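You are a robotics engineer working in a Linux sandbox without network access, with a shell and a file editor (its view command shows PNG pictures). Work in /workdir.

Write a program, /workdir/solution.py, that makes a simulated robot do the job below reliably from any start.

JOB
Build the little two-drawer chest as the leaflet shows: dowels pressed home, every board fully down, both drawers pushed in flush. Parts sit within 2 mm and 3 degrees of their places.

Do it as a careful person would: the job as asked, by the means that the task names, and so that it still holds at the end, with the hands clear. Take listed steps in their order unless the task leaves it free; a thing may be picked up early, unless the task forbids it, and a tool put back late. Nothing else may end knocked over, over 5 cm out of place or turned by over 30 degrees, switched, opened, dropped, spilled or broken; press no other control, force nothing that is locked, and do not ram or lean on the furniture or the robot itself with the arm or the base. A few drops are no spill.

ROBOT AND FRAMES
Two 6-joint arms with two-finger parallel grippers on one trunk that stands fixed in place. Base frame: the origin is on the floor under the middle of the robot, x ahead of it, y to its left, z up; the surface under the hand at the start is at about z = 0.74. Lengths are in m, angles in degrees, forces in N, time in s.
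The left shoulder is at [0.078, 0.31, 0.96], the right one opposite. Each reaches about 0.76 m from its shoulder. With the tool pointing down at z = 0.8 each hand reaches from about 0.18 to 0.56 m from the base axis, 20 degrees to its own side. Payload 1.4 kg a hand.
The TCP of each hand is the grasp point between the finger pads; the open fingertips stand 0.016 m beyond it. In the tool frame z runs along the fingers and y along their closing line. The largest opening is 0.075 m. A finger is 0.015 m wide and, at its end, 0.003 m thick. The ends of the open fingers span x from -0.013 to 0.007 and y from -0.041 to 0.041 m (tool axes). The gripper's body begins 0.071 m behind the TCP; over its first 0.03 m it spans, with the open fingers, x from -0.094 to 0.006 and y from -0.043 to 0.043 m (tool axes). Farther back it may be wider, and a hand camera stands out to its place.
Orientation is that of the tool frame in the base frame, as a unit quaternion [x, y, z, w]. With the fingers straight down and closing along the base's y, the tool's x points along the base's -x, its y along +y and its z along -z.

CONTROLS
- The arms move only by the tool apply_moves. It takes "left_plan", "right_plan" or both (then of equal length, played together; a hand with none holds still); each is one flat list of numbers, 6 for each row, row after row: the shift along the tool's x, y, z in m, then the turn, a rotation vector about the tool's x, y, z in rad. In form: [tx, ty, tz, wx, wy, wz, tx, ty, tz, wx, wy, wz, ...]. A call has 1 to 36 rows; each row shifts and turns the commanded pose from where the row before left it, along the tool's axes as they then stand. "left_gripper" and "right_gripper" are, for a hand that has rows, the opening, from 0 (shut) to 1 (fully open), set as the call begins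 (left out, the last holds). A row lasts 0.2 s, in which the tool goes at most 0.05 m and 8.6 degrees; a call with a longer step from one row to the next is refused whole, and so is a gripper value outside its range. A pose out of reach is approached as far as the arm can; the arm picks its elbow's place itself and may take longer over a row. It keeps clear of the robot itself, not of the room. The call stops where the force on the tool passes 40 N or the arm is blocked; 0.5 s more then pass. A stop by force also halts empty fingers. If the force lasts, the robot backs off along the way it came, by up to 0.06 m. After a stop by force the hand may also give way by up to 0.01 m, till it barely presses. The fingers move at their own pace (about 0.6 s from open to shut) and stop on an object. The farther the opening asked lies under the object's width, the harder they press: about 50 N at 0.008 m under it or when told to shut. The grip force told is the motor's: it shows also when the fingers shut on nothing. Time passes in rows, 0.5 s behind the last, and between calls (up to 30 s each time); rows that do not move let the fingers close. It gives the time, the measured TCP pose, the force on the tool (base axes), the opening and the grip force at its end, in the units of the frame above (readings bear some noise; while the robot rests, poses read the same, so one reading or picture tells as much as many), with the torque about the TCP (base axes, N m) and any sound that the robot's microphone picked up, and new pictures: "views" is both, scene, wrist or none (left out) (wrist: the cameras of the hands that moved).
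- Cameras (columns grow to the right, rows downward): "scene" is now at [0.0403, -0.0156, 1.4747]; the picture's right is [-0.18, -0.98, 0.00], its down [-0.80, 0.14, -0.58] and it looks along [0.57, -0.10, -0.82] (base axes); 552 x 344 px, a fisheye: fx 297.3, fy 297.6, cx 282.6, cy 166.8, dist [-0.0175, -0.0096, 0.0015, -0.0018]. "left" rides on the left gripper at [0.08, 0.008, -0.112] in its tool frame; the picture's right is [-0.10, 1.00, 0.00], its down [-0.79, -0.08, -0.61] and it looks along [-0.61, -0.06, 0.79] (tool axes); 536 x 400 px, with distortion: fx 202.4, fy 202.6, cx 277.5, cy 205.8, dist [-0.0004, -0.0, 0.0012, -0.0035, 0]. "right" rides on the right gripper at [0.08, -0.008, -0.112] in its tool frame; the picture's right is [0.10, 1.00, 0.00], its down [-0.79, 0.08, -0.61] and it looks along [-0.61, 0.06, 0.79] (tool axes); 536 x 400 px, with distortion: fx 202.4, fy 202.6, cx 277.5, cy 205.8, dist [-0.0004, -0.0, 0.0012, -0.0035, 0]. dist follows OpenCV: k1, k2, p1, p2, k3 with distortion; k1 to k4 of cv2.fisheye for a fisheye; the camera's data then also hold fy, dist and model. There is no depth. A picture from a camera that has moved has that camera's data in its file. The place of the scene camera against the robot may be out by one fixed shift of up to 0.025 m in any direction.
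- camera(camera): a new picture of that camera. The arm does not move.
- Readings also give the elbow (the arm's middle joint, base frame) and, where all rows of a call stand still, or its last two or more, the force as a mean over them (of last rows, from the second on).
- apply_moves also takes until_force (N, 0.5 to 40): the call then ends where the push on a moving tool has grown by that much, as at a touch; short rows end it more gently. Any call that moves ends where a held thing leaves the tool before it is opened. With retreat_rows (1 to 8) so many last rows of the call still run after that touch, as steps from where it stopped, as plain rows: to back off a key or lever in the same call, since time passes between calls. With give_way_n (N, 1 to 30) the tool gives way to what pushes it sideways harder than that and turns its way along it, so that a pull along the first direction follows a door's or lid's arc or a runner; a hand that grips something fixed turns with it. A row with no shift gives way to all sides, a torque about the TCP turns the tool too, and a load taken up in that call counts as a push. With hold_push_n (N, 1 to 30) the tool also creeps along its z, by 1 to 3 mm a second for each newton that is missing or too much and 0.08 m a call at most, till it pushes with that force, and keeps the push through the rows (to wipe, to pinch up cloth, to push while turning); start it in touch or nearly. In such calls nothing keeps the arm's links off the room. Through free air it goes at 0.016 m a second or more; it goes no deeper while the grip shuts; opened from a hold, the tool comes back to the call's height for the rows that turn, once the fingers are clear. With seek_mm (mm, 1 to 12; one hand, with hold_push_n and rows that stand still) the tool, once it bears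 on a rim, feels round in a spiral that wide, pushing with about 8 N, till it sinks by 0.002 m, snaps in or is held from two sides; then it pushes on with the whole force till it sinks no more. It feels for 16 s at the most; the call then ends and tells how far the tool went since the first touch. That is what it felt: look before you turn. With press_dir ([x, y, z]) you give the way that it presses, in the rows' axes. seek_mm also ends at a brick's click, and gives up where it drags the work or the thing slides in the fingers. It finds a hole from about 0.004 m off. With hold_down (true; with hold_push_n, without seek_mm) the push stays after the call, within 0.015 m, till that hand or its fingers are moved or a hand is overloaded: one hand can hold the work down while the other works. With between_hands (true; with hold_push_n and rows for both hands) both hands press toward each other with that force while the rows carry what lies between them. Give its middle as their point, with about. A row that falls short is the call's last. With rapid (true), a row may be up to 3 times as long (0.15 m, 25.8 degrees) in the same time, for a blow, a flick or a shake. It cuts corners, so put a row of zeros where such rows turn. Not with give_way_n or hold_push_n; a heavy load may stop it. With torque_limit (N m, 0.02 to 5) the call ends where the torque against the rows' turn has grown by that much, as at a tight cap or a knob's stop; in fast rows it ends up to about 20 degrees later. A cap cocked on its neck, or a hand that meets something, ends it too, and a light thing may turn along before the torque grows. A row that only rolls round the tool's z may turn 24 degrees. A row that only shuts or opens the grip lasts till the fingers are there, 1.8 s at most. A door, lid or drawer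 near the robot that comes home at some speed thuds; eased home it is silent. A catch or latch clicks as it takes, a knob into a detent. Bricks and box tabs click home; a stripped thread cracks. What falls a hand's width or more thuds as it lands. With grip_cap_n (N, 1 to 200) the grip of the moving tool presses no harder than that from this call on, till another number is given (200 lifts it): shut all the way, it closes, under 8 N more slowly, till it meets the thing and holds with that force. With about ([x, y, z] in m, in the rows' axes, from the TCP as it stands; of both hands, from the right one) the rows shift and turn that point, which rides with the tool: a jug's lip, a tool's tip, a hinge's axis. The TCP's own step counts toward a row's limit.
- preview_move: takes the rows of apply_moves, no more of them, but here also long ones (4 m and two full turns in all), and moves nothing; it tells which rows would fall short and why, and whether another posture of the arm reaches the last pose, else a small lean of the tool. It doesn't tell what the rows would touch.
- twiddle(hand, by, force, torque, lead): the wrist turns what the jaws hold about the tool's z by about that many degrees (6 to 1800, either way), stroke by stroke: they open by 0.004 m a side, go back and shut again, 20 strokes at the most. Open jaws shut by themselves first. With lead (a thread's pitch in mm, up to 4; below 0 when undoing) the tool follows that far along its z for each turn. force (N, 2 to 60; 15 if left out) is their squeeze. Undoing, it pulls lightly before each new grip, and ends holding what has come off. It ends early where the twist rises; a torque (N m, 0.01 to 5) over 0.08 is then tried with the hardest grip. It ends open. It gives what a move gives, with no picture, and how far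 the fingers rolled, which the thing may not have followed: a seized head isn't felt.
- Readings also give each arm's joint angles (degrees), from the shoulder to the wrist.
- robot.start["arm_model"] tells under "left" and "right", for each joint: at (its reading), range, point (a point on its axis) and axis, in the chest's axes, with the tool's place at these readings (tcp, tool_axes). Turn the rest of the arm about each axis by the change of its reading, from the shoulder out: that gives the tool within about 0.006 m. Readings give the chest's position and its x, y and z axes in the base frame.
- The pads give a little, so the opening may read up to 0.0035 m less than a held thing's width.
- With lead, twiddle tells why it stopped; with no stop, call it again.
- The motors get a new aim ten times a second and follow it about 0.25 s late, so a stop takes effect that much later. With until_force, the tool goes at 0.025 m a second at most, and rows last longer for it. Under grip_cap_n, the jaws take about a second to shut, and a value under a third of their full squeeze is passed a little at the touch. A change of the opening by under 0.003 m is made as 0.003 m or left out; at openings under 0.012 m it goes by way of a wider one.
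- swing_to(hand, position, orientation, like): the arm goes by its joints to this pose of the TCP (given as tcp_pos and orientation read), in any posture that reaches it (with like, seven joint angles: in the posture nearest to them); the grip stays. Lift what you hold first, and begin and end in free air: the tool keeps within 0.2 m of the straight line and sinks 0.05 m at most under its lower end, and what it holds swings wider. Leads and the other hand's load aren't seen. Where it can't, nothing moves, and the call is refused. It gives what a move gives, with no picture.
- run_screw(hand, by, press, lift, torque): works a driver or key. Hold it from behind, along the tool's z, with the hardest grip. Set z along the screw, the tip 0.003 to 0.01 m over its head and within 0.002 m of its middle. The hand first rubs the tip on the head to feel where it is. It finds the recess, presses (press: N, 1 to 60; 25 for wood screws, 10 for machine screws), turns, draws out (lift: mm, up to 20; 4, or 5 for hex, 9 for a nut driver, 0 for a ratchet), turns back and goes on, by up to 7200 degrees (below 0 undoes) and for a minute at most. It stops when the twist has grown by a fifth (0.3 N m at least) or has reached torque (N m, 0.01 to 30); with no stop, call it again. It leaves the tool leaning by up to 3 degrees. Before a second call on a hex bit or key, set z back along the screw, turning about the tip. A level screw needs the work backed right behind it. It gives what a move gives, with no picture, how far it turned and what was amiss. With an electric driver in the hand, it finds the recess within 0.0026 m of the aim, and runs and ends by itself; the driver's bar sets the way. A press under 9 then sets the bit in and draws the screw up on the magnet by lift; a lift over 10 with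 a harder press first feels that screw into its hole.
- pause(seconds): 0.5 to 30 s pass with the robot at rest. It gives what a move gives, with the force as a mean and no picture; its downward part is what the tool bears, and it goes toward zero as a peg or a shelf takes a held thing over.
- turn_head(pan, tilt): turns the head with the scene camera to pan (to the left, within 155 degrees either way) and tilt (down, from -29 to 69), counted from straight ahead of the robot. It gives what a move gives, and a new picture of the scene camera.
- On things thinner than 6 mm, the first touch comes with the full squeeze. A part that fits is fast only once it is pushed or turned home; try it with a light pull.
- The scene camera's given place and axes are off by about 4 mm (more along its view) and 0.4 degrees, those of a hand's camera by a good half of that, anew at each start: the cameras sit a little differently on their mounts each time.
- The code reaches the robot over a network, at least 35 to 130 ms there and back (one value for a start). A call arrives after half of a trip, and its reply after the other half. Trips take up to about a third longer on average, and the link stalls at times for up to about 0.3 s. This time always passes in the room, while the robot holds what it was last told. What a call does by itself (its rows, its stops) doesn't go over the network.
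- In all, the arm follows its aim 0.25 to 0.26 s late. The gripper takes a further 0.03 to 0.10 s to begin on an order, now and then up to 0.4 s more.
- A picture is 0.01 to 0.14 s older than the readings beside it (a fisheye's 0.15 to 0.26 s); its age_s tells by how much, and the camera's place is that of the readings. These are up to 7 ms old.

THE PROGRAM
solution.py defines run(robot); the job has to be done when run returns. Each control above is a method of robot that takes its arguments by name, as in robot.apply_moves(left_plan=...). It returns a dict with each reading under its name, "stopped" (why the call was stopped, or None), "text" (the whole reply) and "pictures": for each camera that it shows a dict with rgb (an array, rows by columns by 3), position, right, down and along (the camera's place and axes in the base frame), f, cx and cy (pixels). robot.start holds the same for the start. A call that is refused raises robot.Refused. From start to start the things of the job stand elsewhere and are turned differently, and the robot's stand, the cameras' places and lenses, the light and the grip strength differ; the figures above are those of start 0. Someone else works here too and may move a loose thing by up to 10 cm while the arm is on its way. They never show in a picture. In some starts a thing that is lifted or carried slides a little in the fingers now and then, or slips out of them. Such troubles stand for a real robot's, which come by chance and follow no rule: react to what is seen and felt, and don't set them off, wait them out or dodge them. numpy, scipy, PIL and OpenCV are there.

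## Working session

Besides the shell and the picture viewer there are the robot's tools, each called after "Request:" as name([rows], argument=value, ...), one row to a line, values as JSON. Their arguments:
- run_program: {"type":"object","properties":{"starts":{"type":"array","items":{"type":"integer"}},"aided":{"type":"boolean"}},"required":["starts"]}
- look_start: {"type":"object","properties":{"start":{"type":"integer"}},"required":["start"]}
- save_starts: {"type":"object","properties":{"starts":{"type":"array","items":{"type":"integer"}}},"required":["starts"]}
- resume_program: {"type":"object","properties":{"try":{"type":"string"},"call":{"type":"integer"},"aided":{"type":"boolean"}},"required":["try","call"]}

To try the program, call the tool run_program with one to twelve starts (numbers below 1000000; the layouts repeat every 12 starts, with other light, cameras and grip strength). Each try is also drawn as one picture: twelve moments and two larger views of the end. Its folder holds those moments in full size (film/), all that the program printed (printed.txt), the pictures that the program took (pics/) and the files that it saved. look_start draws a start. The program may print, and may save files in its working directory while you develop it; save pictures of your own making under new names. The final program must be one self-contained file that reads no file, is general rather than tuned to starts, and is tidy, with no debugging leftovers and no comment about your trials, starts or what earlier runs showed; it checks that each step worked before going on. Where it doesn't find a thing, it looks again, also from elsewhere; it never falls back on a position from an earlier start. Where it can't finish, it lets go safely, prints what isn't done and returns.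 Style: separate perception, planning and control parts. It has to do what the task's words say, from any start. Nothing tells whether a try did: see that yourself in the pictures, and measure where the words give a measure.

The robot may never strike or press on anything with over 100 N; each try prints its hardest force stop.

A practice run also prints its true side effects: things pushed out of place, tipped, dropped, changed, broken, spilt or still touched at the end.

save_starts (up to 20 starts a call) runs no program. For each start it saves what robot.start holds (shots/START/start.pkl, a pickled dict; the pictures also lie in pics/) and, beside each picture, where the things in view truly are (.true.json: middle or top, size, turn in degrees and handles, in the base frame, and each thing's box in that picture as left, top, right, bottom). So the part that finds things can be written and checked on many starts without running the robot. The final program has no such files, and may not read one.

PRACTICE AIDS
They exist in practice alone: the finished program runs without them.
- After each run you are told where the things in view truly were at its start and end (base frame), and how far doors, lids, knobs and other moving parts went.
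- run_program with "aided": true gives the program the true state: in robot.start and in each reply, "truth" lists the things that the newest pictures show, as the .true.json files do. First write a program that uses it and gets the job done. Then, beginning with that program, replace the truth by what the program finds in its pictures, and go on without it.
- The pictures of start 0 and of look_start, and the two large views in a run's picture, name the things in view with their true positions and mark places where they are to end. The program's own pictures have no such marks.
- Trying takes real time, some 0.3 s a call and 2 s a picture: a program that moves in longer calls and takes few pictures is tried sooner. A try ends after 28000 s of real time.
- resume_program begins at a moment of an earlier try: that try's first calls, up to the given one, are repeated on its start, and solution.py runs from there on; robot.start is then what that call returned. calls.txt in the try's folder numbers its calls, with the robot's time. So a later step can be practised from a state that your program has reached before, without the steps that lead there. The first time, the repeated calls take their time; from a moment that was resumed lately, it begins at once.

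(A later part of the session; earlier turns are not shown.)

```bash
cd /workdir; tail -40 runs/029_start95/log.txt | cut -c1-260
```

```text
[586 1116s] look lr [(168, 193), (108, 109)] unseen [] ('held', (35, 34), [6.0, -0.2, 11.9], [0.54, 0.01, -0.84])
[590 1121s] settle l [0.3, -0.5, 3.0]
[591 1122s] look lr [(182, 201), (107, 115)] unseen [] ('held', (33, 31), [5.8, -0.3, 12.0], [0.54, 0.01, -0.84])
[593 1125s] settle l [0.2, -0.6, 0.2]
[596 1129s] settle l [-1.0, -0.8, 0.8]
[597 1130s] look lr [(203, 228), (112, 125)] unseen [] ('held', (31, 21), [5.8, -0.3, 12.1], [0.54, 0.01, -0.84])
[598 1136s] fingers l 0.0 17.4 tip [-18.5, -22.5, 152.9]
[598 1136s] TROUBLE the left fingers have missed their hold
[598 1136s] == recover
[600 1138s] fingers l 27.4 27.4 tip [-12.1, -24.5, 155.7]
[603 1143s] == hand_over ('right', [5.8, -0.3, 12.1], [0.54, 0.01, -0.84], 15.5)
[603 1143s] == lay_out ('right', [5.8, -0.3, 12.1], [0.54, 0.01, -0.84], 15.5)
[603 1143s] Traceback (most recent call last):
  File "solution.py", line 3143, in stages
    (getattr(job,name) if isinstance(name,str) else lambda:name(job))(); name=getattr(name,'__name__',name); keep(job,name); print(name,P.n,round(P.t),end='; ')
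    ~~~~~~~~~~~~~~~~~~~~~~~~~~~~~~~~~~~~~~~~~~~~~~~~~~~~~~~~~~~~~~~~~^^
  File "solution.py", line 2969, in set_dowels
    self.persist(self.dowelling.advance, lambda: not self.dowelling.empty, 14, 90)
    ~~~~~~~~~~~~^^^^^^^^^^^^^^^^^^^^^^^^^^^^^^^^^^^^^^^^^^^^^^^^^^^^^^^^^^^^^^^^^^
  File "solution.py", line 2917, in persist
    step()
    ~~~~^^
  File "solution.py", line 2324, in advance
    self.lay_out(dowel)
    ~~~~~~~~~~~~^^^^^^^
  File "solution.py", line 3085, in g
    r=f(self,*a,**k)
  File "solution.py", line 2475, in lay_out
    scores[hopeful] += safety(space.leeway(picks[hopeful], 0.018) - 0.005)
                              ~~~~~~~~~~~~^^^^^^^^^^^^^^^^^^^^^^^
  File "solution.py", line 1358, in leeway
    return np.min([(self.solids.distance(self.cloud(raised(tools, up), opening) - lower, 0.01, 8) - self.margin / 2).min(axis=-1)
                    ~~~~~~~~~~~~~~~~~~~~^^^^^^^^^^^^^^^^^^^^^^^^^^^^^^^^^^^^^^^^^^^^^^^^^^^^^^^^^
  File "solution.py", line 549, in distance
    for b in np.flatnonzero(np.all((high > ordered.min(axis=1)) & (low < ordered.max(axis=1)), axis=1)):
                                           ~~~~~~~~~~~^^^^^^^^
    return umr_minimum(a, axis, None, out, keepdims, initial, where)
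ValueError: zero-size array to reduction operation minimum which has no identity
```

```bash
cd /workdir; cat src/l_dowels.py
```

```text
# ======================================================================================
# The job: the dowels
# ======================================================================================

DEEP, SHALLOW = 0.0155, 0.0105
DOWEL_SINKS = 0.011
DOWEL_IN_HAND = spread(1.5, 0.3, 1.5, 1.5, 5, 1.5)


class Dowelling:
    """Picks up the dowels, stands them up by passing them from hand to hand, and presses them into the plinth."""

    def __init__(self, bench):
        self.bench, self.survey, self.rig, self.world, self.plan = bench, bench.survey, bench.rig, bench.world, bench.plan
        self.empty = list(HOLES)
        self.misses = []

    def mouth(self, hole):
        return apply(self.world.chest.pose, np.array([*hole, PLINTH_TOP]) * MM)

    def ease_at(self, hand, hole):
        """How easily a hand presses a dowel into a hole, and how far it leans for that."""
        options = [(standing_grips(self.mouth(hole) + [0, 0, 0.022], DEEP, [lean]), lean) for lean in (12, 18, 24)]
        return max((self.plan.ease(hand, grips.tools).max() - (lean - 12) / 5, lean * DEG) for grips, lean in options)

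    def holes_of(self, hand):
        """The empty holes that a hand serves about as well as the other one; those it serves far better come first."""
        lead = {hole: max(self.ease_at(hand, hole)[0], -20) - max(self.ease_at(other(hand), hole)[0], -20) for hole in self.empty}
        return sorted((hole for hole in self.empty if lead[hole] > -1), key=lambda hole: -lead[hole])

    def advance(self):
        """Does the next thing toward one more dowel in the plinth."""
        dowel = next((dowel for dowel in self.world.dowels if dowel.hand), None)
        if dowel is None:
            return self.take_next()
        holes, overlap = self.holes_of(dowel.hand), self.overlap(dowel)
        upright = dowel.grip[2, 2] > 0.8 and 0.0115 < overlap < 0.019
        for hole in holes if upright else ():
            choice = self.way_to_insert(dowel, hole)
            if choice.score > -7:
                return self.insert(dowel, hole, choice)
        if abs(dowel.grip[1, 2]) > 0.5 or overlap > 0.016 or not self.hand_over(dowel):
            self.lay_out(dowel)
        return None

    @staticmethod
    def overlap(dowel):
        """How much of a held dowel's length is not clear of the fingers, counted from its held end."""
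        along = np.arange(-0.015, 0.0151, 0.0005)
        points = apply(dowel.grip, along[:, None] * UP) * [1, 0, 1]
        between = Solids([make_hand('', 0, np.eye(4))]).distance(points) < 0.0002
        return along[between].max(initial=-0.015) + 0.015

    def way_to_take(self, hand, dowel, squeeze, ignore=()):
        if stands(dowel):
            grips = standing_grips(dowel.pose[:3, 3], *((DEEP, (12, 20, 28)) if self.holes_of(hand) else (SHALLOW, (36, 28))))
        elif squeeze:
            return self.plan.squeeze(hand, dowel, ignore)
        else:
            grips = free_end_grips(dowel.pose)
        return self.plan.choose(hand, grips, [np.eye(4)], [dowel, *ignore])

    def choose_dowel(self, ignore=()):
        """The worth of the loose dowel that is best taken next, the dowel, the way to take it, and whether that is a mere squeeze."""
        serves = {hand: bool(self.holes_of(hand)) for hand in HANDS}
        best = (-np.inf, None, Choice(), False)
        for squeeze in (False, True):
            for dowel, hand in itertools.product(self.world.loose_dowels(), HANDS):
                if squeeze and (best[0] > -3.5 or stands(dowel)):
                    continue
                choice = self.way_to_take(hand, dowel, squeeze, ignore)
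                direct = serves[hand] if stands(dowel) else serves[other(hand)]
                worth = choice.score - 2.5 * squeeze - 1.5 * (not direct and not squeeze) + 2 * stands(dowel) - 2 * self.missed(dowel)
                best = max(best, (worth, dowel, choice, squeeze), key=lambda option: option[0])
        return best

    def missed(self, dowel):
        return sum(np.linalg.norm(dowel.pose[:3, 3] - miss) < 0.007 for miss in self.misses)

    def take_next(self):
        """Takes the handiest loose dowel; if none is handy, looks for more or nudges one."""
        if not self.world.loose_dowels():
            self.survey.find_dowels(len(self.empty))
        worth, dowel, choice, squeeze = self.choose_dowel()
        if worth < -6 and len(self.world.loose_dowels()) < len(self.empty):
            self.survey.find_dowels(len(self.empty), views=5)
            worth, dowel, choice, squeeze = self.choose_dowel()
        if worth < -6 and self.clear_way(worth):
            return None
        if worth < -6:
            pushes = [(self.plan.nudge(hand, loose), loose) for loose in self.world.loose_dowels() for hand in HANDS if not stands(loose)]
            push, loose = max(pushes, key=lambda pair: pair[0].score - 2 * self.missed(pair[1]), default=(Choice(), None))
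            if push and push.score - 2 * self.missed(loose) > worth - 1:
                return self.nudge(loose, push)
        if not choice:
            self.world.dowels = []
            raise Trouble('no loose dowel can be taken')
        return self.pick(dowel, choice, squeeze)

    def clear_way(self, worth):
        """Moves a drawer or the top aside if that makes a dowel much easier to take, and tells if it did."""
        for part in [*self.world.drawers, self.world.top]:
            if Solids([part]).distance(np.array([dowel.pose[:3, 3] for dowel in self.world.loose_dowels()] + [9 * UP]), 0.1).min() < 0.07:
                better, dowel, free, squeeze = self.choose_dowel([part])
                spare = better - max(worth + 2, -7)
                for place, choice in self.plan.asides(part, dowel.pose[:3, 3]) if spare > 0 else ():
                    here, part.pose = part.pose, place
                    loss, part.pose = free.score - self.way_to_take(free.hand, dowel, squeeze).score, here
                    if loss < min(spare, 1) + 0.5:
                        self.bench.take(part, choice, place)
                        self.bench.deliver(part)
                        return True
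        return False

    def approach(self, dowel, choice, replan):
        """Brings a hand over a dowel and looks; tells the choice as it stands then, or None if the dowel is gone."""
        planned = dowel.pose
        self.misses.append(planned[:3, 3])
        self.rig.go(choice.hand, raised(choice.tool, 0.04), choice.opening)
        dowel.stir(0 if stands(dowel) else 0.6)
        known = list(self.world.dowels)
        self.survey.update_dowels(self.rig.look(choice.hand)[0][0], np.repeat(planned[:2, 3], 2) + [-0.07, 0.07, -0.07, 0.07])
        if dowel not in self.world.dowels or self.world.lost():
            return None
        if self.world.dowels != known or np.linalg.norm(step_between(planned, dowel.pose)[:5] * [1, 1, 1, 0.015, 0.015]) > 0.002:
            choice = replan()
            if choice.score < -9:
                return None
            self.rig.go(choice.hand, raised(choice.tool, 0.04), choice.opening)
        return choice

    def nudge(self, dowel, push):
        push = self.approach(dowel, push, lambda: self.plan.nudge(push.hand, dowel))
        if push:
            self.bench.line_up(push.hand, lambda: push.tool, 0.012, within=0.0012)
            self.rig.glide(push.hand, raised(push.tool, -0.0015), 0.004)
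            self.rig.glide(push.hand, raised(push.end, -0.0015), 0.003)
            self.world.dowels.remove(dowel)
            self.rig.rise(push.hand, 0.035)
            self.survey.find_dowels(len(self.world.loose_dowels()) + 1, (dowel.pose + push.end - push.tool)[:3, 3], 4)

    def pick(self, dowel, choice, squeeze):
        hand = choice.hand
        choice = self.approach(dowel, choice, lambda: self.way_to_take(hand, dowel, squeeze))
        if not choice:
            return
        planned = dowel.pose

        def aim():
            return shifted(choice.tool, (dowel.pose - planned)[:3, 3] * [1, 1, stands(dowel)])

        self.bench.line_up(hand, aim, 0.019 if stands(dowel) else 0.011)
        self.rig.glide(hand, raised(aim(), 0 if stands(dowel) else -0.0015), 0.005)
        self.world.dowels.remove(dowel)
        self.clamp(hand, dowel)
        self.world.dowels.append(dowel)
        hole = next((hole for hole in self.empty if np.linalg.norm(self.mouth(hole)[:2] - planned[:2, 3]) < 0.004), None)
        if hole and stands(dowel):
            self.drive(dowel, hole)
        else:
            self.rig.rise(hand, 0.04)
            self.check_hold(dowel)

    def clamp(self, hand, dowel):
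        width, tool = self.bench.grip(hand, 0.008, 0.03), self.rig.tool(hand)
        if width < 0.0053:
            raise Trouble(f'the {hand} fingers hold something thinner than a dowel')
        grip = inverse(tool) @ dowel.pose
        if abs(grip[1, 2]) > 0.5:
            grip[:3, 2] = np.cross([0, 1, 0], tool[2, :3])
        dowel.hand, dowel.grip = hand, clamped(grip, width > 0.02)
        dowel.pose = tool @ dowel.grip

    def check_hold(self, dowel):
        return self.bench.check_hold(dowel, DOWEL_IN_HAND)

    def lay_out(self, dowel):
        """Lays a held dowel on the loose top, where there is room to take it by one end."""
        hand = dowel.hand
        picker = other(hand) if not self.holes_of(other(hand)) else hand
        axis = dowel.pose[:3, 2]
        level = rot_about(np.cross(axis, unit(axis * [1, 1, 0]))) @ dowel.pose[:3, :3]
        places = [self.world.top.pose @ pose((x, y, 0.019), rot_z(turn) @ level) for x in (-0.03, -0.01, 0.01)
                  for y in np.arange(-0.09, 0.1, 0.03) for turn in np.arange(0, 360, 15) * DEG]
        places = [place for place in places if place[0, 3] > RAILS[0] * MM]
        tools = np.array(places) @ inverse(dowel.grip)
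        tools[:, 2, 3] += np.maximum(places[0][2, 3] - 0.004 - apply(tools, TIP_CORNERS)[..., 2].min(axis=1), 0)
        opening = self.rig.arms[hand].width + 0.01
        scores = self.plan.ease(hand, tools) + safety(Space(self.plan.things()).leeway(raised(tools, 0.005), opening) - 0.003)
        picks, space = np.array([free_end_grips(place).tools for place in places]), Space(self.plan.things())
        scores = scores[:, None] + self.plan.ease(picker, picks)
        hopeful = scores > scores.max() - 5
        # The dowel may come to rest a little off its place.
        scores[hopeful] += safety(space.leeway(picks[hopeful], 0.018) - 0.005)
        scores = np.where(hopeful, scores, -np.inf).max(axis=1)
        i = scores.argmax()
        if scores[i] < -14:
            raise Trouble('there is no room to lay the dowel down')
        self.rig.go(hand, raised(tools[i], 0.03))
        self.rig.look(hand)
        self.rig.settle(hand, raised(tools[i], 0.008), within=0.002)
        self.rig.glide(hand, raised(tools[i], -0.001), 0.004)
        self.rig.release(hand, opening)
        dowel.pose = pose([*dowel.pose[:2, 3], places[i][2, 3]], places[i][:3, :3])
        dowel.doubt(spread(3, 3, 0.4, 1, 1, 8))
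        self.rig.rise(hand, 0.035)
        self.rig.look(hand)

    def hand_over(self, dowel):
        giver, taker = dowel.hand, other(dowel.hand)
        holes = self.holes_of(taker)
        leans, overlap = ([self.ease_at(taker, holes[0])[1]], DEEP) if holes else ([50 * DEG, 75 * DEG], SHALLOW)
        meeting = self.plan.meeting(dowel, leans, overlap)
        if meeting is None:
            return False
        giving, taking, lean = meeting
        self.rig.go(giver, giving)
        self.check_hold(dowel)
        self.rig.travel(taker, shifted(taking, 0.05 * dowel.pose[:3, 2]), 0.02)
        wanted = axial_grip(lean, min(overlap, 0.028 - self.overlap(dowel)))

        def aim():
            options = spun(dowel.pose @ FLIP, 360) @ inverse(wanted)
            return options[np.argmax(np.sum(options[:, :3, :3] * taking[:3, :3], axis=(1, 2)))]

        for gap in (0.032, overlap + 0.004, overlap + 0.004):
            self.rig.look(*HANDS)
            self.rig.settle(taker, shifted(aim(), gap * dowel.pose[:3, 2]), way=dowel.pose[:3, 2])
        self.rig.glide(taker, aim(), 0.005)
        self.rig.settle(taker, aim(), within=0.0012, tries=2, way=np.zeros(3))
        self.rig.look(*HANDS)
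        self.clamp(taker, dowel)
        dowel.doubt(DOWEL_IN_HAND / 2, self.rig.tool(taker))
        self.rig.set_fingers(giver, 0.02)
        self.rig.glide(giver, shifted(self.rig.tool(giver), 0.04 * unit(0.5 * dowel.pose[:3, 2] - self.rig.tool(giver)[:3, 2])))
        self.rig.look(*HANDS)
        self.rig.park(giver)
        self.check_hold(dowel)
        return True

    def way_to_insert(self, dowel, hole):
        grips = Grips(0.01, [(tool, 0) for tool in spun(pose(self.mouth(hole) + DOWEL_END) @ FLIP, 48) @ inverse(dowel.grip)])
        grips.merits = -np.abs(self.plan.cal.joints(dowel.hand, grips.tools)[:, 4]) * 6
        return self.plan.choose(dowel.hand, grips, [np.eye(4)])

    def insert(self, dowel, hole, choice):
        hand = dowel.hand
        self.rig.go(hand, raised(choice.tool, 0.025))
        self.check_hold(dowel)
        foot = apply(dowel.grip, DOWEL_END)
        self.bench.line_up(hand, lambda: plumb(choice.tool, dowel.grip, self.mouth(hole)), 0.004, foot, tries=6)
        snapped = self.rig.press(hand, 22, seek_mm=6)
        if not snapped:
            self.rig.relax(hand)
            self.check_hold(dowel)
            off = apply(dowel.pose, DOWEL_END) - self.mouth(hole)
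            if off[2] > -0.003 or np.linalg.norm(off[:2]) > 0.007:
                self.rig.rise(hand, 0.012 - off[2])
                raise Trouble('the dowel has not found its hole')
        self.drive(dowel, hole, snapped)

    def drive(self, dowel, hole, snapped=False):
        """Presses a dowel that is in its hole home, lets go, and measures how far it stands out."""
        hand, chest = dowel.hand, self.world.chest
        home = pose(np.array([*hole, PLINTH_TOP]) * MM + DOWEL_END - DOWEL_SINKS * UP)
        snapped = snapped or self.rig.press(hand, 28, rows=15)
        self.rig.relax(hand)
        self.rig.release(hand, 0.02)
        dowel.pose = chest.pose @ raised(home, 0 if snapped else 0.002)
        dowel.doubt(spread(1, 1, 0.5 if snapped else 3, 0.5, 0.5, 0.5))
        self.rig.rise(hand, 0.035)
        seen = dowel in self.rig.look(hand)[1]
        if not seen and not snapped:
            self.world.dowels.remove(dowel)
            self.survey.find_dowels(len(self.world.loose_dowels()) + 1, self.mouth(hole), 3)
        elif dowel.pose[2, 3] < home[2, 3] + (0.002 if snapped else 0.001):
            self.empty.remove(hole)
            self.world.dowels.remove(dowel)
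            chest.join(dowel, home)
```

```bash
cd /workdir; cat src/h_planner.py
```

```text
# ======================================================================================
# Planning: room to move, routes, grasps, meetings of the hands, and views
# ======================================================================================

class Space:
    """Tells how far a hand, with what it carries, stays from some obstacles."""

    BOXES = make_hand('', 0, None).boxes
    HAND = np.vstack([surface(lo, hi, min(0.005 + 0.2 * (TIP - hi[2]), 0.017)) for lo, hi, _ in BOXES])
    OPENS = np.vstack([np.tile([0, np.sign(lo[1] + hi[1]) / 2, 0], (len(surface(lo, hi, min(0.005 + 0.2 * (TIP - hi[2]), 0.017))), 1))
                       for lo, hi, _ in BOXES])

    def __init__(self, obstacles, load=None):
        self.solids = Solids(obstacles)
        self.points, self.opens = self.HAND, self.OPENS
        self.margin = 0.03 * (TIP - self.HAND[:, 2])
        if load:
            carried = apply(load.grip, load.shell())
            self.points, self.opens = np.vstack([self.points, carried]), np.vstack([self.opens, 0 * carried])
            self.margin = np.r_[self.margin, np.zeros(len(carried))]

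    def cloud(self, tools, opening):
        return apply(tools, self.points + np.asarray(opening)[..., None, None] * self.opens)

    def clearance(self, tools, opening, far=0.035):
        return (self.solids.distance(self.cloud(tools, opening), far) - self.margin).min(axis=-1)

    def leeway(self, tools, opening):
        """How far off sideways a hand may be when it comes down to these poses."""
        lower = np.zeros(self.margin.shape + (3,))
        lower[:, 2] = self.margin
        return np.min([(self.solids.distance(self.cloud(raised(tools, up), opening) - lower, 0.01, 8) - self.margin / 2).min(axis=-1)
                       for up in (0, 0.025)], axis=0)


def safety(leeway):
    """A score for the room to be off: 0 if ample, less if tight, falling fast once there is none."""
    return np.interp(leeway / MM, [-100, -2, 0, 1, 2, 3, 4], [-300, -16, -8, -4.5, -2, -0.6, 0])


def comfort(q):
    """A score for joint angles: 0 well inside their limits, less near them or at full stretch, minus infinity beyond."""
    room, stretch = joint_room(q), np.maximum(55 - q[..., 2] / DEG, 0)
    return np.where(room > 0, 3 * np.sqrt(np.clip(room / (12 * DEG), 0, 1)) - 3 - 0.03 * stretch, -np.inf)


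class Choice:
    """A chosen way to hold something, or a stroke with its end; the tool's pose is in the frame of the grips it came from."""

    def __init__(self, score=-np.inf, hand=None, tool=None, opening=0.0, width=0.0, end=None):
        self.score, self.hand, self.tool, self.opening, self.width, self.end = score, hand, tool, opening, width, end

    def __bool__(self):
        return bool(self.score > -14)


def best_of(choices):
    return max(choices, key=lambda choice: choice.score, default=Choice())


def other(hand):
    return HANDS[1 - HANDS.index(hand)]


def drawer_places(spacing, turns):
    """Poses at which a drawer rests safely on the board."""
    return [pose((x, y, 0), rot_z(turn)) @ pose((-0.055, 0, 0)) for turn in turns
            for x in np.arange(-0.15, 0.151, spacing) for y in np.arange(-0.324, 0.325, spacing)]


class Planner:
    def __init__(self, world, cal, arms, lenses):
        self.world, self.cal, self.arms, self.lenses = world, cal, arms, lenses
        self.random = np.random.default_rng(0)

    def tool(self, hand):
        return self.cal.tool(hand, self.arms[hand].q, self.arms[hand].sense)

    def hand(self, hand):
        return make_hand(hand, self.arms[hand].width, self.tool(hand))

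    def things(self, ignore=()):
        """All that stands on the table."""
        return [part for part in [self.world.room, *self.world.parts()] if not part.hand and part not in ignore]

    def space(self, hand):
        """The room that a hand has now, with its load, among the things and the other hand."""
        beside = [part for part in (self.hand(other(hand)), self.world.load(other(hand))) if part]
        return Space(self.things() + beside, self.world.load(hand))

    def near(self, hand, tool):
        """Whether the other hand is near a pose of this one, or near its way there."""
        way = np.linspace(self.tool(hand)[:3, 3], tool[:3, 3], 6)
        return np.linalg.norm((way - self.tool(other(hand))[:3, 3])[:, :2], axis=1).min() < 0.3

    def apart(self, hand, joints, beside=None):
        """The least room between the arms while one goes through some joint angles, and the other stays or goes through its own."""
        others = [skeleton(q, other(hand)) for q in ([self.arms[other(hand)].q] if beside is None else beside)]
        return min(elbow_room(one, another) for one in (skeleton(q, hand) for q in joints) for another in others)

    def withdrawal(self, hand):
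        """A pose a few centimetres off to which a hand gets clear of everything by the freest way."""
        tool = self.tool(hand)
        ways = unit([UP + back * -tool[:3, 2] + aside * tool[:3, 0] + 1e-3 for back in (0, 1, 4) for aside in (0, -1, 1, -3, 3)])
        tools = np.array([[shifted(tool, length * way) for way in ways] for length in (0.006, 0.018, 0.035)])
        clear = self.space(hand).clearance(tools, self.arms[hand].width, 0.02).sum(axis=0)
        return tools[-1, np.argmax(clear + 0.01 * ways[:, 2] + np.minimum(joint_room(self.cal.joints(hand, tools[-1])), 0))]

    def ease(self, hand, tools, rise=0.03):
        """The comfort of the joints at some tool poses and above them."""
        return np.minimum(comfort(self.cal.joints(hand, tools)), comfort(self.cal.joints(hand, raised(tools, rise))) + 1)

    def lifted(self, hand, q, height):
        """Joint angles that put the tool higher, drawn in and tilted as far as that takes."""
        tool = self.cal.tool(hand, q)
        outward = self.cal.board()[:3, :3].T @ [np.cos(q[0]), np.sin(q[0]), 0]
        options = [pose(tool[:3, 3] + height * ([0, 0, 1] - inward * outward),
                        rot_about(tilt * DEG * np.cross(outward, [0, 0, 1])) @ tool[:3, :3])
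                   for tilt in (0, 8, 16, 26, 38) for inward in (0, 0.4, 1)]
        joints = self.cal.joints(hand, np.array(options))
        return joints[np.argmax(joint_room(joints) > min(0, joint_room(q)))]

    def route(self, hand, goal, opening):
        """Joint angles along a free way to the goal, and the clearance at each."""
        start, space = self.arms[hand].q, self.space(hand)
        ends = space.clearance(self.cal.tool(hand, np.array([start, goal])), opening).min() - 0.001
        apart = min(self.apart(hand, [start, goal]) - 0.002, 0)
        ups = [[[self.lifted(hand, q, h) for h in (0.025, 0.05, 0.09, 0.13)[:n]] for n in range(5)] for q in (start, goal)]
        ways = [[start, *a, *b[::-1], goal] for a in ups[0] for b in ups[1]]
        for _ in range(30):
            a, b = (up[self.random.integers(1, 5)] for up in ups)
            via = (a[-1] + b[-1]) / 2 + self.random.normal([0, -10, -5, 0, 0, 0], [12, 12, 15, 20, 15, 20]) * DEG
            ways.append([start, *a, np.clip(via, JOINT_LOW, JOINT_HIGH), *b[::-1], goal])
        levers = np.array([0.4, 0.4, 0.35, 0.25, 0.18, 0.12])
        lengths = [np.linalg.norm(np.diff(way, axis=0) * levers, axis=1) for way in ways]
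        best, lowest = None, np.inf
        for i in np.argsort([length.sum() for length in lengths]):
            if lengths[i].sum() < lowest and np.all(np.isfinite(ways[i])):
                path = np.vstack([start] + [np.linspace(a, b, int(length / 0.015) + 2)[1:]
                                            for a, b, length in zip(ways[i], ways[i][1:], lengths[i])])
                clear = space.clearance(self.cal.tool(hand, path), opening)
                cost = lengths[i].sum() * (1 + 25 * np.mean(np.square(np.maximum(1 - clear / 0.025, 0))))
                cost += 1000 * max(min(ends, 0.004) - clear.min(), 0)
                if clear.min() > min(ends, 0.001) and cost < lowest and self.apart(hand, path[::2]) > apart:
                    best, lowest = (path, clear), cost
        if best is None:
            raise Trouble(f'the {hand} hand finds no free way')
        return best

    def choose(self, hand, grips, places, ignore=()):
        """The best of the grips for a part that is to be taken or left at each of some places."""
        tools = np.array(places)[:, None] @ grips.tools
        scores = grips.merits + self.ease(hand, tools).sum(axis=0)
        space, best = Space(self.things(ignore)), Choice()
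        order = np.argsort(-scores)
        for batch in np.array_split(order, len(order) // 12 + 1):
            if len(batch) and scores[batch[0]] > max(best.score, -14):
                rated = scores[batch] + safety(space.leeway(tools[:, batch], grips.opening).min(axis=0))
                best = best_of([best, Choice(rated.max(), hand, grips.tools[batch[rated.argmax()]], grips.opening, grips.width)])
        return best

    def either(self, grips, places, ignore=()):
        return best_of([self.choose(hand, grips, places, ignore) for hand in HANDS])

    def vacant(self, part, places):
        """Those of some places where a part would stand free."""
        around, shell = Solids(self.things([part])), part.shell()
        return (place for place in places if around.distance(apply(raised(place, 0.003), shell), 0.01, 4).min() > 0.008)

    def asides(self, part, point):
        """Places, the nearest first, where a drawer or the loose top is out of the way of a point, and grips for taking it there."""
        if part is self.world.top:
            grips, places = TOP_GRIPS, [pose((x, y, 0.025)) for x in (-0.13, -0.115, -0.1, -0.085) for y in np.arange(-0.05, 0.051, 0.01)]
        else:
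            grips, places = DRAWER_GRIPS, drawer_places(0.012, heading(part.pose) + np.array([0, -20, 20, -45, 45]) * DEG)
        steps = np.array([step_between(part.pose, place) for place in places]) * [1, 1, 0, 0, 0, 0.06]
        gaps = Solids([part]).distance(apply(part.pose @ inverse(np.array(places)), point), 0.07)
        tried = [part.pose]
        for place in self.vacant(part, [places[i] for i in np.argsort(np.linalg.norm(steps, axis=1) - 3 * gaps)]):
            if len(tried) <= 12 and min(np.linalg.norm((place - known)[:2, 3]) for known in tried) > 0.019:
                tried.append(place)
                choice = self.either(grips, [part.pose, place], [part])
                if choice.score > -5:
                    yield place, choice

    def landing_level(self, part):
        """The level on which a part comes to rest if it falls from where it is."""
        around, upright = Solids(self.things([part])), pose([*part.pose[:2, 3], 0], rot_z(heading(part.pose)))
        levels = np.arange(part.pose[2, 3], TABLE * MM, -MM)
        gaps = around.distance(apply(upright, part.shell()) + levels[:, None, None] * UP, 0.01).min(axis=1)
        return levels[np.argmax(gaps < 0)] if np.any(gaps < 0) else TABLE * MM

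    def handle(self, hand, moved):
        """The best hold on the work board for a hand that is to go along with it."""
        room, choices = Space([self.world.room]), []
        for grips in map(copy.copy, HANDLES[hand]):
            ends = moved @ grips.tools
            grips.merits = grips.merits / 3 + self.ease(hand, ends) + safety(room.clearance(raised(ends, 0.03), grips.opening) - 0.02)
            choices.append(self.choose(hand, grips, [np.eye(4)]))
        return best_of(choices)

    def relay(self, giver, part, grips, goals):
        """Two grips, back to back, for a long wall: one to take it up, and one for the other hand to take it through its goals."""
        along, pairs = grips.tools[:, 0, 3], [(Choice(), Choice())]
        outward = grips.tools[:, 0, 0] * along > 0
        for least in (0.04, 0.06, 0.08, 0.095):
            first = self.choose(giver, grips.only(outward & (along < -least)), [part.pose], [part])
            if first:
                apart = Space([make_hand(giver, grips.opening, first.tool)]).clearance(grips.tools, grips.opening) > 0.015
                pairs.append((first, self.choose(other(giver), grips.only(outward & (along > 0) & apart), goals, [part])))
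        return max(pairs, key=lambda pair: pair[0].score / 3 + pair[1].score)

    def rendezvous(self, part, choice):
        """Where a held part is best offered to the other hand, upright."""
        draws = self.random.uniform([-0.15, -0.25, 0.04, -np.pi], [0.15, 0.25, 0.16, np.pi], (4000, 4))
        places = np.array([pose(draw[:3], rot_z(draw[3])) for draw in draws])
        giving, taking = places @ inverse(part.grip), places @ choice.tool
        rooms = [joint_room(self.cal.joints(hand, tools))
                 for hand, tools in ((part.hand, giving), (choice.hand, taking), (choice.hand, raised(taking, 0.05)))]
        giver, taker = Space(self.things(), part), Space(self.things())
        for i in np.argsort(-np.min(rooms, axis=0))[:300]:
            if min(room[i] for room in rooms) > 0 and min(giver.clearance(giving[i], 0.01), taker.clearance(taking[i], 0.02)) > 0.02:
                return places[i]
        raise Trouble(f'the hands find no place to pass the {part.name}')

    def transfer(self, part, last_grips, goals, grips, stages):
        """The grip that takes a part through its goals or, if none does well, to a stage where it is taken anew."""
        direct = self.either(last_grips, [part.pose, *goals], [part])
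        if direct.score > -2.5 or not stages:
            return direct, None

        def rough(ways, places):
            return max((ways.merits + self.ease(hand, np.array(places)[:, None] @ ways.tools).sum(axis=0)).max() for hand in HANDS)

        best = direct.score, direct, None
        for stage in sorted(self.vacant(part, stages), key=lambda stage: -rough(grips, [part.pose, stage]) - rough(last_grips, [stage, *goals]))[:6]:
            first = self.either(grips, [part.pose, stage], [part])
            score = first.score / 3 + self.either(last_grips, [stage, *goals], [part]).score - 1.5
            best = max(best, (score, first, stage), key=lambda option: option[0])
        return best[1:]

    def search(self, hand, make, low, high, ignore):
        """The best of a family of grips or strokes, by a random search that narrows round the good ones."""
        space = Space(self.things(ignore))
        settings, kept = self.random.uniform(low, high, (500, len(low))), []
        for width in (0.1, 0.06, 0.04, 0.02, 0):
            tools, openings, tolerances, merits = (np.array(column) for column in zip(*map(make, settings)))
            scores = merits + self.ease(hand, tools).min(axis=1)
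            hopeful = np.argsort(-scores - safety(tolerances))[:70 if kept else 160]
            hopeful = hopeful[np.isfinite(scores[hopeful])]
            if len(hopeful):
                leeways = np.minimum(space.leeway(tools[hopeful], openings[hopeful, None]).min(axis=1), tolerances[hopeful])
                kept += zip(scores[hopeful] + safety(leeways), settings[hopeful], tools[hopeful], openings[hopeful])
            kept = sorted(kept, key=lambda entry: -entry[0])[:round(4 + 80 * width)]
            if not kept:
                return Choice()
            parents = np.array([entry[1] for entry in kept])[self.random.integers(len(kept), size=100)]
            reach = width * np.minimum(np.subtract(high, low), 2)
            settings = np.clip(parents + self.random.normal(size=parents.shape) * reach, low, high)
        score, _, tools, opening = kept[0]
        return Choice(score, hand, tools[0], opening, end=tools[-1])

    def squeeze(self, hand, dowel, ignore=()):
        """The best way for a hand to take a lying dowel at all."""
        return self.search(hand, lambda settings: squeeze_grip(dowel, settings), [-3.5, -28 * DEG, -10 * DEG, -0.008, -0.003, 0.004],
                           [3.5, 50 * DEG, 10 * DEG, 0.008, 0.003, 0.011], [dowel, *ignore])

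    def nudge(self, hand, dowel):
        """The best stroke to rake a lying dowel nearer, if it is far off, or else to push it clear of other things."""
        middle, beside = dowel.pose[:3, 3], Solids(self.things([dowel])[1:])
        outward = {arm: (middle - apply(inverse(self.cal.board()), SHOULDER[arm]))[:2] for arm in HANDS}

        def rake(settings):
            swing, tilt, side = settings
            tools = rake_stroke(dowel, np.arctan2(*outward[hand][::-1]) + swing, tilt, np.copysign(1, side))
            return tools, 0.0, 0.004, -abs(swing) / (15 * DEG) - abs(tilt / DEG - 54) / 6

        def push(settings):
            azimuth, tilt, side = settings
            tools = nudge_stroke(dowel, azimuth, tilt, np.sign(side) * 75 * DEG + side * 25 * DEG)
            places = middle + 0.004 * UP + np.outer([0, NUDGE], unit((tools[1] - tools[0])[:3, 3]))
            gain = np.diff(beside.distance(places, 0.03, 20))[0]
            return tools, 0.0, 0.004, np.interp(gain / NUDGE, [-1, 0.1, 0.3, 1], [-30, -12, -6, 0]) - 8 * abs(tools[0, 2, 0])

        if min(map(np.linalg.norm, outward.values())) > 0.64:
            return self.search(hand, rake, [-25 * DEG, 40 * DEG, -1], [25 * DEG, 59 * DEG, 1], [dowel])
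        return self.search(hand, push, [-3.5, 0, -1], [3.5, 54 * DEG, 1], [dowel])

    def meeting(self, dowel, leans, overlap):
        """Poses of giver and taker for passing a held dowel, and the taker's lean; the overlap shrinks if it must."""
        giver, taker = dowel.hand, other(dowel.hand)
        hands, space = Space([make_hand(giver, 0.016, np.eye(4))]), Space(self.things())
        for overlap in np.arange(overlap, 0.008, -0.001):
            offsets = np.vstack([spun(dowel.grip @ FLIP) @ inverse(axial_grip(lean, overlap)) for lean in leans])
            gaps = (hands.solids.distance(hands.cloud(offsets, 0.018)) - 5 * hands.margin).min(axis=1)
            if np.sum(gaps > 0.0015) >= 4:
                break
        side = 1 if giver == 'left' else -1
        low, high = np.array([[0.32, -0.15, 0.86, -110, -10, -110], [0.5, 0.15, 1.06, 10, 100, 110]])
        draws = self.random.uniform(low, high, (3000, 6))
        for width in (0.08, 0.03, 0):
            tools = inverse(self.cal.board()) @ np.array([
                pose(d[:3], tool_axes(side * d[3] * DEG, d[4] * DEG, d[5] * DEG)) for d in draws])[:, None]
            takers = tools @ offsets
            scores = np.where(gaps > 0, 400 * np.minimum(gaps, 0.003), -np.inf) - 8 * tools[..., 2, 3]
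            scores += comfort(self.cal.joints(taker, shifted(takers, 0.05 * (tools @ dowel.grip)[..., :3, 2])))
            for hand, T in ((giver, tools), (taker, takers)):
                q, camera = self.cal.joints(hand, T), T @ inverse(self.cal.fingers[hand])
                scores += comfort(q) - np.nan_to_num(np.abs(q[..., 4]) + 0.3 * np.abs(q[..., 5]))
                scores += np.minimum(-camera[..., 2, 2], 0.4)
                scores += 60 * np.minimum(np.minimum(camera[..., 2, 3], apply(T, -TOOL)[..., 2] - 0.03) - 0.13, 0)
            parents = draws[np.argsort(-scores.max(axis=1))[:30]]
            draws = np.clip(np.repeat(parents, 25, axis=0) + self.random.normal(size=(750, 6)) * width * (high - low), low, high)
        for flat in np.argsort(-scores, axis=None)[:2000:5]:
            i, j = np.unravel_index(flat, scores.shape)
            if np.isfinite(scores[i, j]) and space.clearance(np.array([tools[i, 0], takers[i, j]]), 0.02, 0.06).min() > 0.025:
                return tools[i, 0], takers[i, j], leans[j * len(leans) // len(offsets)]
        return None

    def viewpoints(self, hand, points, weights, obstacles):
        """Free tool poses whose camera frames some weighted points, and the points' worth from there; the best come first."""
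        count, base = 700, self.cal.board()
        aims = points[self.random.choice(len(points), count, p=weights / weights.sum())]
        draws = self.random.uniform([-70, -10, -100, 0.12], [70, 55, 100, 0.27], (count, 4))
        seat = inverse(self.cal.fingers[hand])
        tools = []
        for aim, (swing, tilt, roll, distance) in zip(aims, draws):
            outward = aim - apply(inverse(base), SHOULDER[hand])
            R = tool_axes(np.arctan2(outward[1], outward[0]) + swing * DEG, tilt * DEG, roll * DEG)
            ray = unit([*self.random.uniform([-0.8, -0.6], [0.8, 0.6]), 1])
            tools.append(pose(aim - R @ apply(seat, distance * ray), R))
        tools = np.array(tools)
        joints = self.cal.joints(hand, tools)
        tools, joints = (values[joint_room(joints) > 3 * DEG] for values in (tools, joints))
        local = apply(inverse(tools @ seat), points)
        framed = np.all(np.abs(local[..., :2]) < [1.15, 0.85] * local[..., 2:], axis=-1)
        worth = framed * weights * np.minimum(1, 0.18 / np.maximum(np.linalg.norm(local, axis=-1), 0.01)) ** 2
        worth *= np.exp(-0.15 * np.linalg.norm(joints - self.arms[hand].q, axis=1))[:, None]
        space = Space(obstacles, self.world.load(hand))
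        for i in np.argsort(-worth.sum(axis=1)):
            if space.clearance(tools[i], self.arms[hand].width) > 0.02:
                yield tools[i], worth[i]

    def view(self, hand, points, weights):
        """The tool pose whose camera shows most of some weighted points, and how much that is."""
        best = None, 0
        for tool, worth in itertools.islice(self.viewpoints(hand, points, weights, self.things()), 40):
            if worth.sum() <= best[1]:
                break
            eye = (tool @ inverse(self.cal.fingers[hand]))[:3, 3]
            solids = Solids(self.things()[1:] + [make_hand(hand, self.arms[hand].width, tool)])
            gain = worth[solids.cast(eye, points - eye)[0] > 0.98].sum()
            if gain > best[1]:
                best = tool, gain
        return best

    def vantage(self, hand, part, way=()):
        """The tool pose whose camera best tells how a part stands to the chest, and the doubt that is left.

        It keeps clear of the hand that holds the part, on their way through some places.
        """
        tools = [place @ inverse(part.grip) for place in (part.pose, *way)] if part.hand else []
        tools += [raised(tool, 0.045) for tool in tools[-1:]]
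        busy = [make_hand(part.hand, 0.03, tool) for tool in tools]
        joints = [q for q in (self.cal.joints(part.hand, tool) for tool in tools) if np.all(np.isfinite(q))]
        own, chest = (apply(thing.pose, thing.shell(0.04)) for thing in (part, self.world.chest))
        points = np.vstack([own, chest[np.argsort(Solids([part]).distance(chest, 0.2))[:len(own)]]])
        lens, best = copy.copy(self.lenses[hand]), (None, np.inf)
        options = self.viewpoints(hand, points, np.ones(len(points)), self.things() + busy + list(map(part.at, (part.pose, *way))))
        options = (tool for tool, _ in options if not joints or self.apart(hand, [self.cal.joints(hand, tool)], joints) > 0.03)
        for tool in itertools.islice(options, 50):
            lens.pose = tool @ inverse(self.cal.fingers[hand])
            blockers = self.things([part, self.world.chest]) + busy[:1] + [make_hand(hand, self.arms[hand].width, tool)]
            best = min(best, (tool, foresee(lens, part, self.world.chest, blockers)), key=lambda option: option[1])
        return best
```

```bash
cd /workdir; cat src/k_board.py src/z_job.py src/zz_run.py
```

```text
# ======================================================================================
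# The job: handling parts, and bringing the work within reach
# ======================================================================================

IN_HAND = spread(1.2, 0.3, 1.2, 0.5, 2, 0.4)


class Bench:
    """Takes hold of parts and moves them about."""

    def __init__(self, survey):
        self.survey, self.rig, self.world, self.cal, self.plan = survey, survey.rig, survey.world, survey.cal, survey.plan

    def line_up(self, hand, aim, gap, point=TIP_MIDDLE, way=UP, within=0.0008, turn=DEG, tries=4):
        """Brings a hand, under the cameras' eyes, to a gap short of the pose that the aim gives by the latest pictures."""
        for _ in range(3):
            self.rig.settle(hand, shifted(aim(), gap * way), point, within, tries, way, turn)
            self.rig.look(hand)
            if self.world.chest.lost:
                raise Trouble('the chest is not where it was')
            if self.rig.is_at(hand, shifted(aim(), gap * way), point, 1.5 * within, way, 1.5 * turn):
                break

    def grip(self, hand, *widths):
        """Shuts the fingers, and checks that they have stopped on something of one of these widths."""
        width = self.rig.set_fingers(hand, 0)
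        if not any(max(wanted - 0.004, 0.001) < width < wanted + 0.0025 for wanted in widths):
            raise Trouble(f'the {hand} fingers have missed their hold')
        return width

    def check_hold(self, part, doubt=IN_HAND):
        """Measures how a part sits in the fingers, even if it has swung round between them."""
        part.doubt(doubt, self.rig.tool(part.hand))
        pictures, seen = self.rig.look(part.hand)
        if self.rig.arms[part.hand].width < 0.001:
            raise Trouble(f'the {part.name} has slipped from the fingers')
        if part.lost:
            tool = self.rig.tool(part.hand)
            swung = [tool @ pose(R=rot_y(angle * DEG)) @ part.grip for angle in range(-60, 61, 8)]
            place = track_down(pictures[0], part, self.world.besides(part), swung, spread(4, 4, 4, 3, 3, 3))
            part.grip, part.lost = part.grip if place is None else inverse(tool) @ place, False
            self.rig.carry()
        return part in seen

    def take(self, part, choice, errand=None):
        """Grips a wall of a part from above and lifts the part clear."""
        hand = choice.hand
        self.rig.go(hand, raised(part.pose @ choice.tool, 0.05), choice.opening)
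        part.stir(0.7)
        if part not in self.rig.look(hand)[1]:
            part.lost = True
            raise Trouble(f'the {part.name} is not where it was')
        self.line_up(hand, lambda: part.pose @ choice.tool, 0.028, within=0.0012)
        self.rig.glide(hand, part.pose @ choice.tool)
        self.rig.settle(hand, part.pose @ choice.tool, within=0.0015, tries=2)
        self.rig.look(hand)
        self.pinch(part, choice)
        part.taken_from, part.errand, part.base = part.pose, errand, None
        self.lift(part)
        self.check_hold(part)

    def lift(self, part):
        """Raises a held part until it is out of whatever guides it."""
        for _ in range(3):
            self.rig.rise(part.hand, 0.03)
            if Solids(self.plan.things()).distance(apply(part.pose, part.shell())).min() > 0.002:
                break

    def pinch(self, part, choice):
        """Shuts the fingers on a wall, which draws it in line with them."""
        self.grip(choice.hand, choice.width)
        off = step_between(choice.tool, inverse(part.pose) @ self.rig.tool(choice.hand))
        part.hand, part.grip = choice.hand, inverse(choice.tool @ step_pose(off * [1, 0, 1, 0, 1, 0]))

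    def pass_on(self, part, choice):
        """Has the other hand take a held wall from above."""
        giver, taker = part.hand, choice.hand
        self.bring(part, self.plan.rendezvous(part, choice))
        self.rig.travel(taker, raised(part.pose @ choice.tool, 0.05), choice.opening + 0.006)
        for gap in (0.028, 0.028, 0):
            self.rig.look(*HANDS)
            self.rig.settle(taker, raised(part.pose @ choice.tool, gap), within=0.0015, tries=3)
        self.pinch(part, choice)
        self.rig.set_fingers(giver, choice.opening + 0.006)
        self.rig.rise(giver, 0.04)
        self.rig.park(giver)
        self.check_hold(part)

    def hover(self, part, base, place, point=(0, 0, 0), way=UP, within=0.0008, turn=0.4 * DEG, tries=7):
        """Lines up a point of a held part with a place in the frame of a base."""
        self.line_up(part.hand, lambda: base.pose @ place @ inverse(part.grip), 0, apply(part.grip, point), way, within, turn, tries)

    def bring(self, part, place):
        self.rig.go(part.hand, place @ inverse(part.grip))
        self.check_hold(part)

    def set_down(self, part, place):
        hand = part.hand
        self.bring(part, raised(place, 0.025))
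        self.hover(part, self.world.board, raised(place, 0.006), within=0.002, turn=DEG, tries=4)
        self.rig.glide(hand, raised(place, -0.0015) @ inverse(part.grip), 0.003)
        self.rig.release(hand, self.rig.arms[hand].width + 0.012)
        part.rest(place[2, 3])
        self.rig.rise(hand, 0.04)
        self.rig.look(hand)

    def deliver(self, part):
        """Sets a part down at the end of its errand; should that fail, its errand is to go back."""
        place, part.errand = part.errand, part.taken_from
        self.set_down(part, place)

    def fetch(self, part, last_grips, goals, grips=None, stages=()):
        """Takes up a part so that it can go through its goals, and sets it down for a new grip where that is needed."""
        for _ in range(4):
            choice, stage = self.plan.transfer(part, last_grips, goals, grips or last_grips, stages)
            if not choice:
                break
            self.take(part, choice, stage)
            if stage is None:
                return
            self.deliver(part)
        raise Trouble(f'no hand can bring the {part.name} to its place')

    def push_down(self, point, force):
        """Presses on a point with the shut fingers."""
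        choice = self.plan.either(touches(point + 0.008 * UP, -UP), [np.eye(4)])
        if not choice:
            raise Trouble('no hand can press there')
        self.rig.go(choice.hand, raised(choice.tool, 0.015), 0.0)
        self.line_up(choice.hand, lambda: choice.tool, -0.003, within=0.0015)
        self.rig.press(choice.hand, force, rows=20)
        self.rig.relax(choice.hand)
        self.rig.rise(choice.hand, 0.035)

    def take_handle(self, hand, moved):
        for _ in range(3):
            choice = self.plan.handle(hand, moved)
            if not choice:
                raise Trouble(f'the {hand} hand finds no hold on the work board')
            self.rig.go(hand, raised(choice.tool, 0.05 if hand == 'right' else 0.075), choice.opening)
            self.survey.update_dowels(self.rig.look(hand)[0][0])
            if Space(self.plan.things()).leeway(choice.tool, choice.opening) > 0.002:
                break
        self.rig.settle(hand, raised(choice.tool, 0.05 if hand == 'right' else 0.075), within=0.002)
        self.line_up(hand, lambda: choice.tool, 0.014, within=0.0012)
        self.rig.glide(hand, choice.tool)
        self.grip(hand, choice.width)
        return choice.opening

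    def slide_board(self, goal):
        """Slides the work board with both hands to a pose in the base frame."""
        start = self.cal.board()
        moved = inverse(start) @ goal
        openings = {hand: self.take_handle(hand, moved) for hand in HANDS}
        first = {hand: self.rig.tool(hand) for hand in HANDS}
        way = unit(moved[:3, 3])
        forces = {hand: 6 * way + 4 * UP for hand in HANDS}
        try:
            for _ in range(20):
                left_over = max((apply(moved, first[hand][:3, 3]) - self.rig.tool(hand)[:3, 3]) @ way for hand in HANDS)
                if left_over < 0.005:
                    break
                ends = {hand: shifted(moved @ first[hand], -max(left_over - 0.02, 0) * way) for hand in HANDS}
                self.rig.follow({hand: self.rig.course(hand, raised(end, (self.rig.tool(hand) - end)[2, 3]), forces[hand])
                                 for hand, end in ends.items()}, 0.006)
                # Pushing along the table also drives the soft arms up or down; they are kept lifting a little.
                forces = {hand: 0.7 * np.clip(self.rig.arms[hand].force[2] + 3, -15, 15) * UP for hand in HANDS}
        finally:
            self.rig.relax(*HANDS)
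            before, after = (np.array([tools[hand][:3, 3] * [1, 1, 0] for hand in HANDS])
                             for tools in (first, {hand: self.rig.tool(hand) for hand in HANDS}))
            R = rot_z(np.diff([np.arctan2(*(ends[0] - ends[1])[1::-1]) for ends in (before, after)])[0])
            self.survey.shift_board(start @ pose(after.mean(axis=0) - R @ before.mean(axis=0), R), 4 * MM, 0.7 * DEG)
            self.world.dowels = []
            for hand in HANDS:
                self.rig.set_fingers(hand, openings[hand])
            for hand in HANDS:
                self.rig.rise(hand, 0.09, 0.012)
            for hand in HANDS:
                self.rig.look(hand)


# ======================================================================================
# The job as a whole
# ======================================================================================

WORK_DISTANCE, LONGEST_PULL = 0.37, 0.17


class Job:
    def __init__(self, robot):
        self.world = World()
        self.rig = Rig(robot, self.world)
        self.survey = Survey(self.rig)
        self.bench = Bench(self.survey)
        self.dowelling, self.carcass, self.drawers = Dowelling(self.bench), Carcass(self.bench), Drawers(self.bench)
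        self.origin = None

    def persist(self, step, done, setbacks=6, rounds=12):
        """Repeats a step until it is done, and sets things straight after each trouble."""
        for _ in range(rounds):
            if done():
                return
            try:
                if self.world.lost():
                    self.survey.relocate()
                for part in self.world.parts():
                    if part.hand and part.errand is not None:
                        self.bench.deliver(part)
                step()
            except Trouble:
                setbacks -= 1
                if setbacks < 0:
                    raise
                self.recover()
        if not done():
            raise Trouble('the step makes no headway')

    def recover(self):
        """Frees the hands, the empty ones first, and finds out what has become of their loads."""
        if self.rig.onlooker:
            with contextlib.suppress(Trouble):
                self.rig.park(self.rig.onlooker)
        for hand in sorted(HANDS, key=lambda hand: bool(self.world.load(hand))):
            arm, load = self.rig.arms[hand], self.world.load(hand)
            if load and arm.width < 0.001:
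                self.write_off(load)
            with contextlib.suppress(Trouble):
                self.rig.relax(hand)
                if not self.world.load(hand) and arm.gripping:
                    self.rig.set_fingers(hand, arm.width + 0.01)
                if self.rig.plan.space(hand).clearance(self.rig.tool(hand), arm.width) < 0.01:
                    self.rig.glide(hand, self.rig.plan.withdrawal(hand))

    def write_off(self, load):
        """Notes that a part has fallen from the fingers."""
        load.hand = load.errand = None
        if load in self.world.dowels:
            self.world.dowels.remove(load)
        else:
            load.rest(self.rig.plan.landing_level(load))
            load.lost = True

    def next_stop(self, goal):
        """The pose nearest to a goal to which the hands can slide the work board with one hold; None if that is hardly a move."""
        here = self.rig.cal.board()
        distance = np.linalg.norm((goal - here)[:2, 3])
        for length in np.arange(distance, 0.014, -0.006):
            place = blend(here, goal, length / distance)
            if all(self.rig.plan.handle(hand, inverse(here) @ place).score > -4 for hand in HANDS):
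                return place
        return None

    def slide_board(self, goal):
        self.persist(lambda: self.bench.slide_board(self.next_stop(goal)), lambda: self.next_stop(goal) is None, 3, 6)

    def draw_board_near(self):
        self.origin = self.rig.cal.board() if self.origin is None else self.origin
        self.slide_board(shifted(self.origin, [-min(self.origin[0, 3] - WORK_DISTANCE, LONGEST_PULL), 0, 0]))

    def set_dowels(self):
        self.persist(self.dowelling.advance, lambda: not self.dowelling.empty, 14, 90)

    def stand_uprights(self):
        for upright in self.world.uprights:
            self.persist(lambda: self.carcass.stand(upright), lambda: upright.home)

    def fit_back(self):
        self.draw_board_near()
        self.persist(self.carcass.fit_back, lambda: self.world.back.home)

    def put_top_on(self):
        self.persist(self.carcass.cap, lambda: self.world.top.home)

    def slide_drawers_in(self):
        self.persist(self.drawers.advance, lambda: not self.drawers.empty, 8, 30)

    def put_board_back(self):
        if self.origin is not None:
            self.slide_board(self.origin)

    def leave_safely(self):
        """Puts down whatever the hands still hold."""
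        for hand in HANDS:
            with contextlib.suppress(Trouble):
                load = self.world.load(hand)
                if load in self.world.dowels:
                    self.dowelling.lay_out(load)
                elif load:
                    self.bench.set_down(load, load.taken_from)


def run(robot):
    job = Job(robot)
    steps = [('finding the parts', job.survey.begin), ('drawing the work board near', job.draw_board_near),
             ('the dowels', job.set_dowels), ('the partition and the sides', job.stand_uprights), ('the back', job.fit_back),
             ('the top', job.put_top_on), ('the drawers', job.slide_drawers_in)]
    for index, (_, step) in enumerate(steps):
        try:
            step()
        except Trouble as trouble:
            print(f'Stopped: {trouble}.  Not done:', ', '.join(name for name, _ in steps[index:]))
            job.leave_safely()
            break
    try:
        job.put_board_back()
    except Trouble as trouble:
        print(f'Stopped: {trouble}.  Not done: putting the work board back')
    with contextlib.suppress(Trouble):
        job.rig.park(*HANDS)
```

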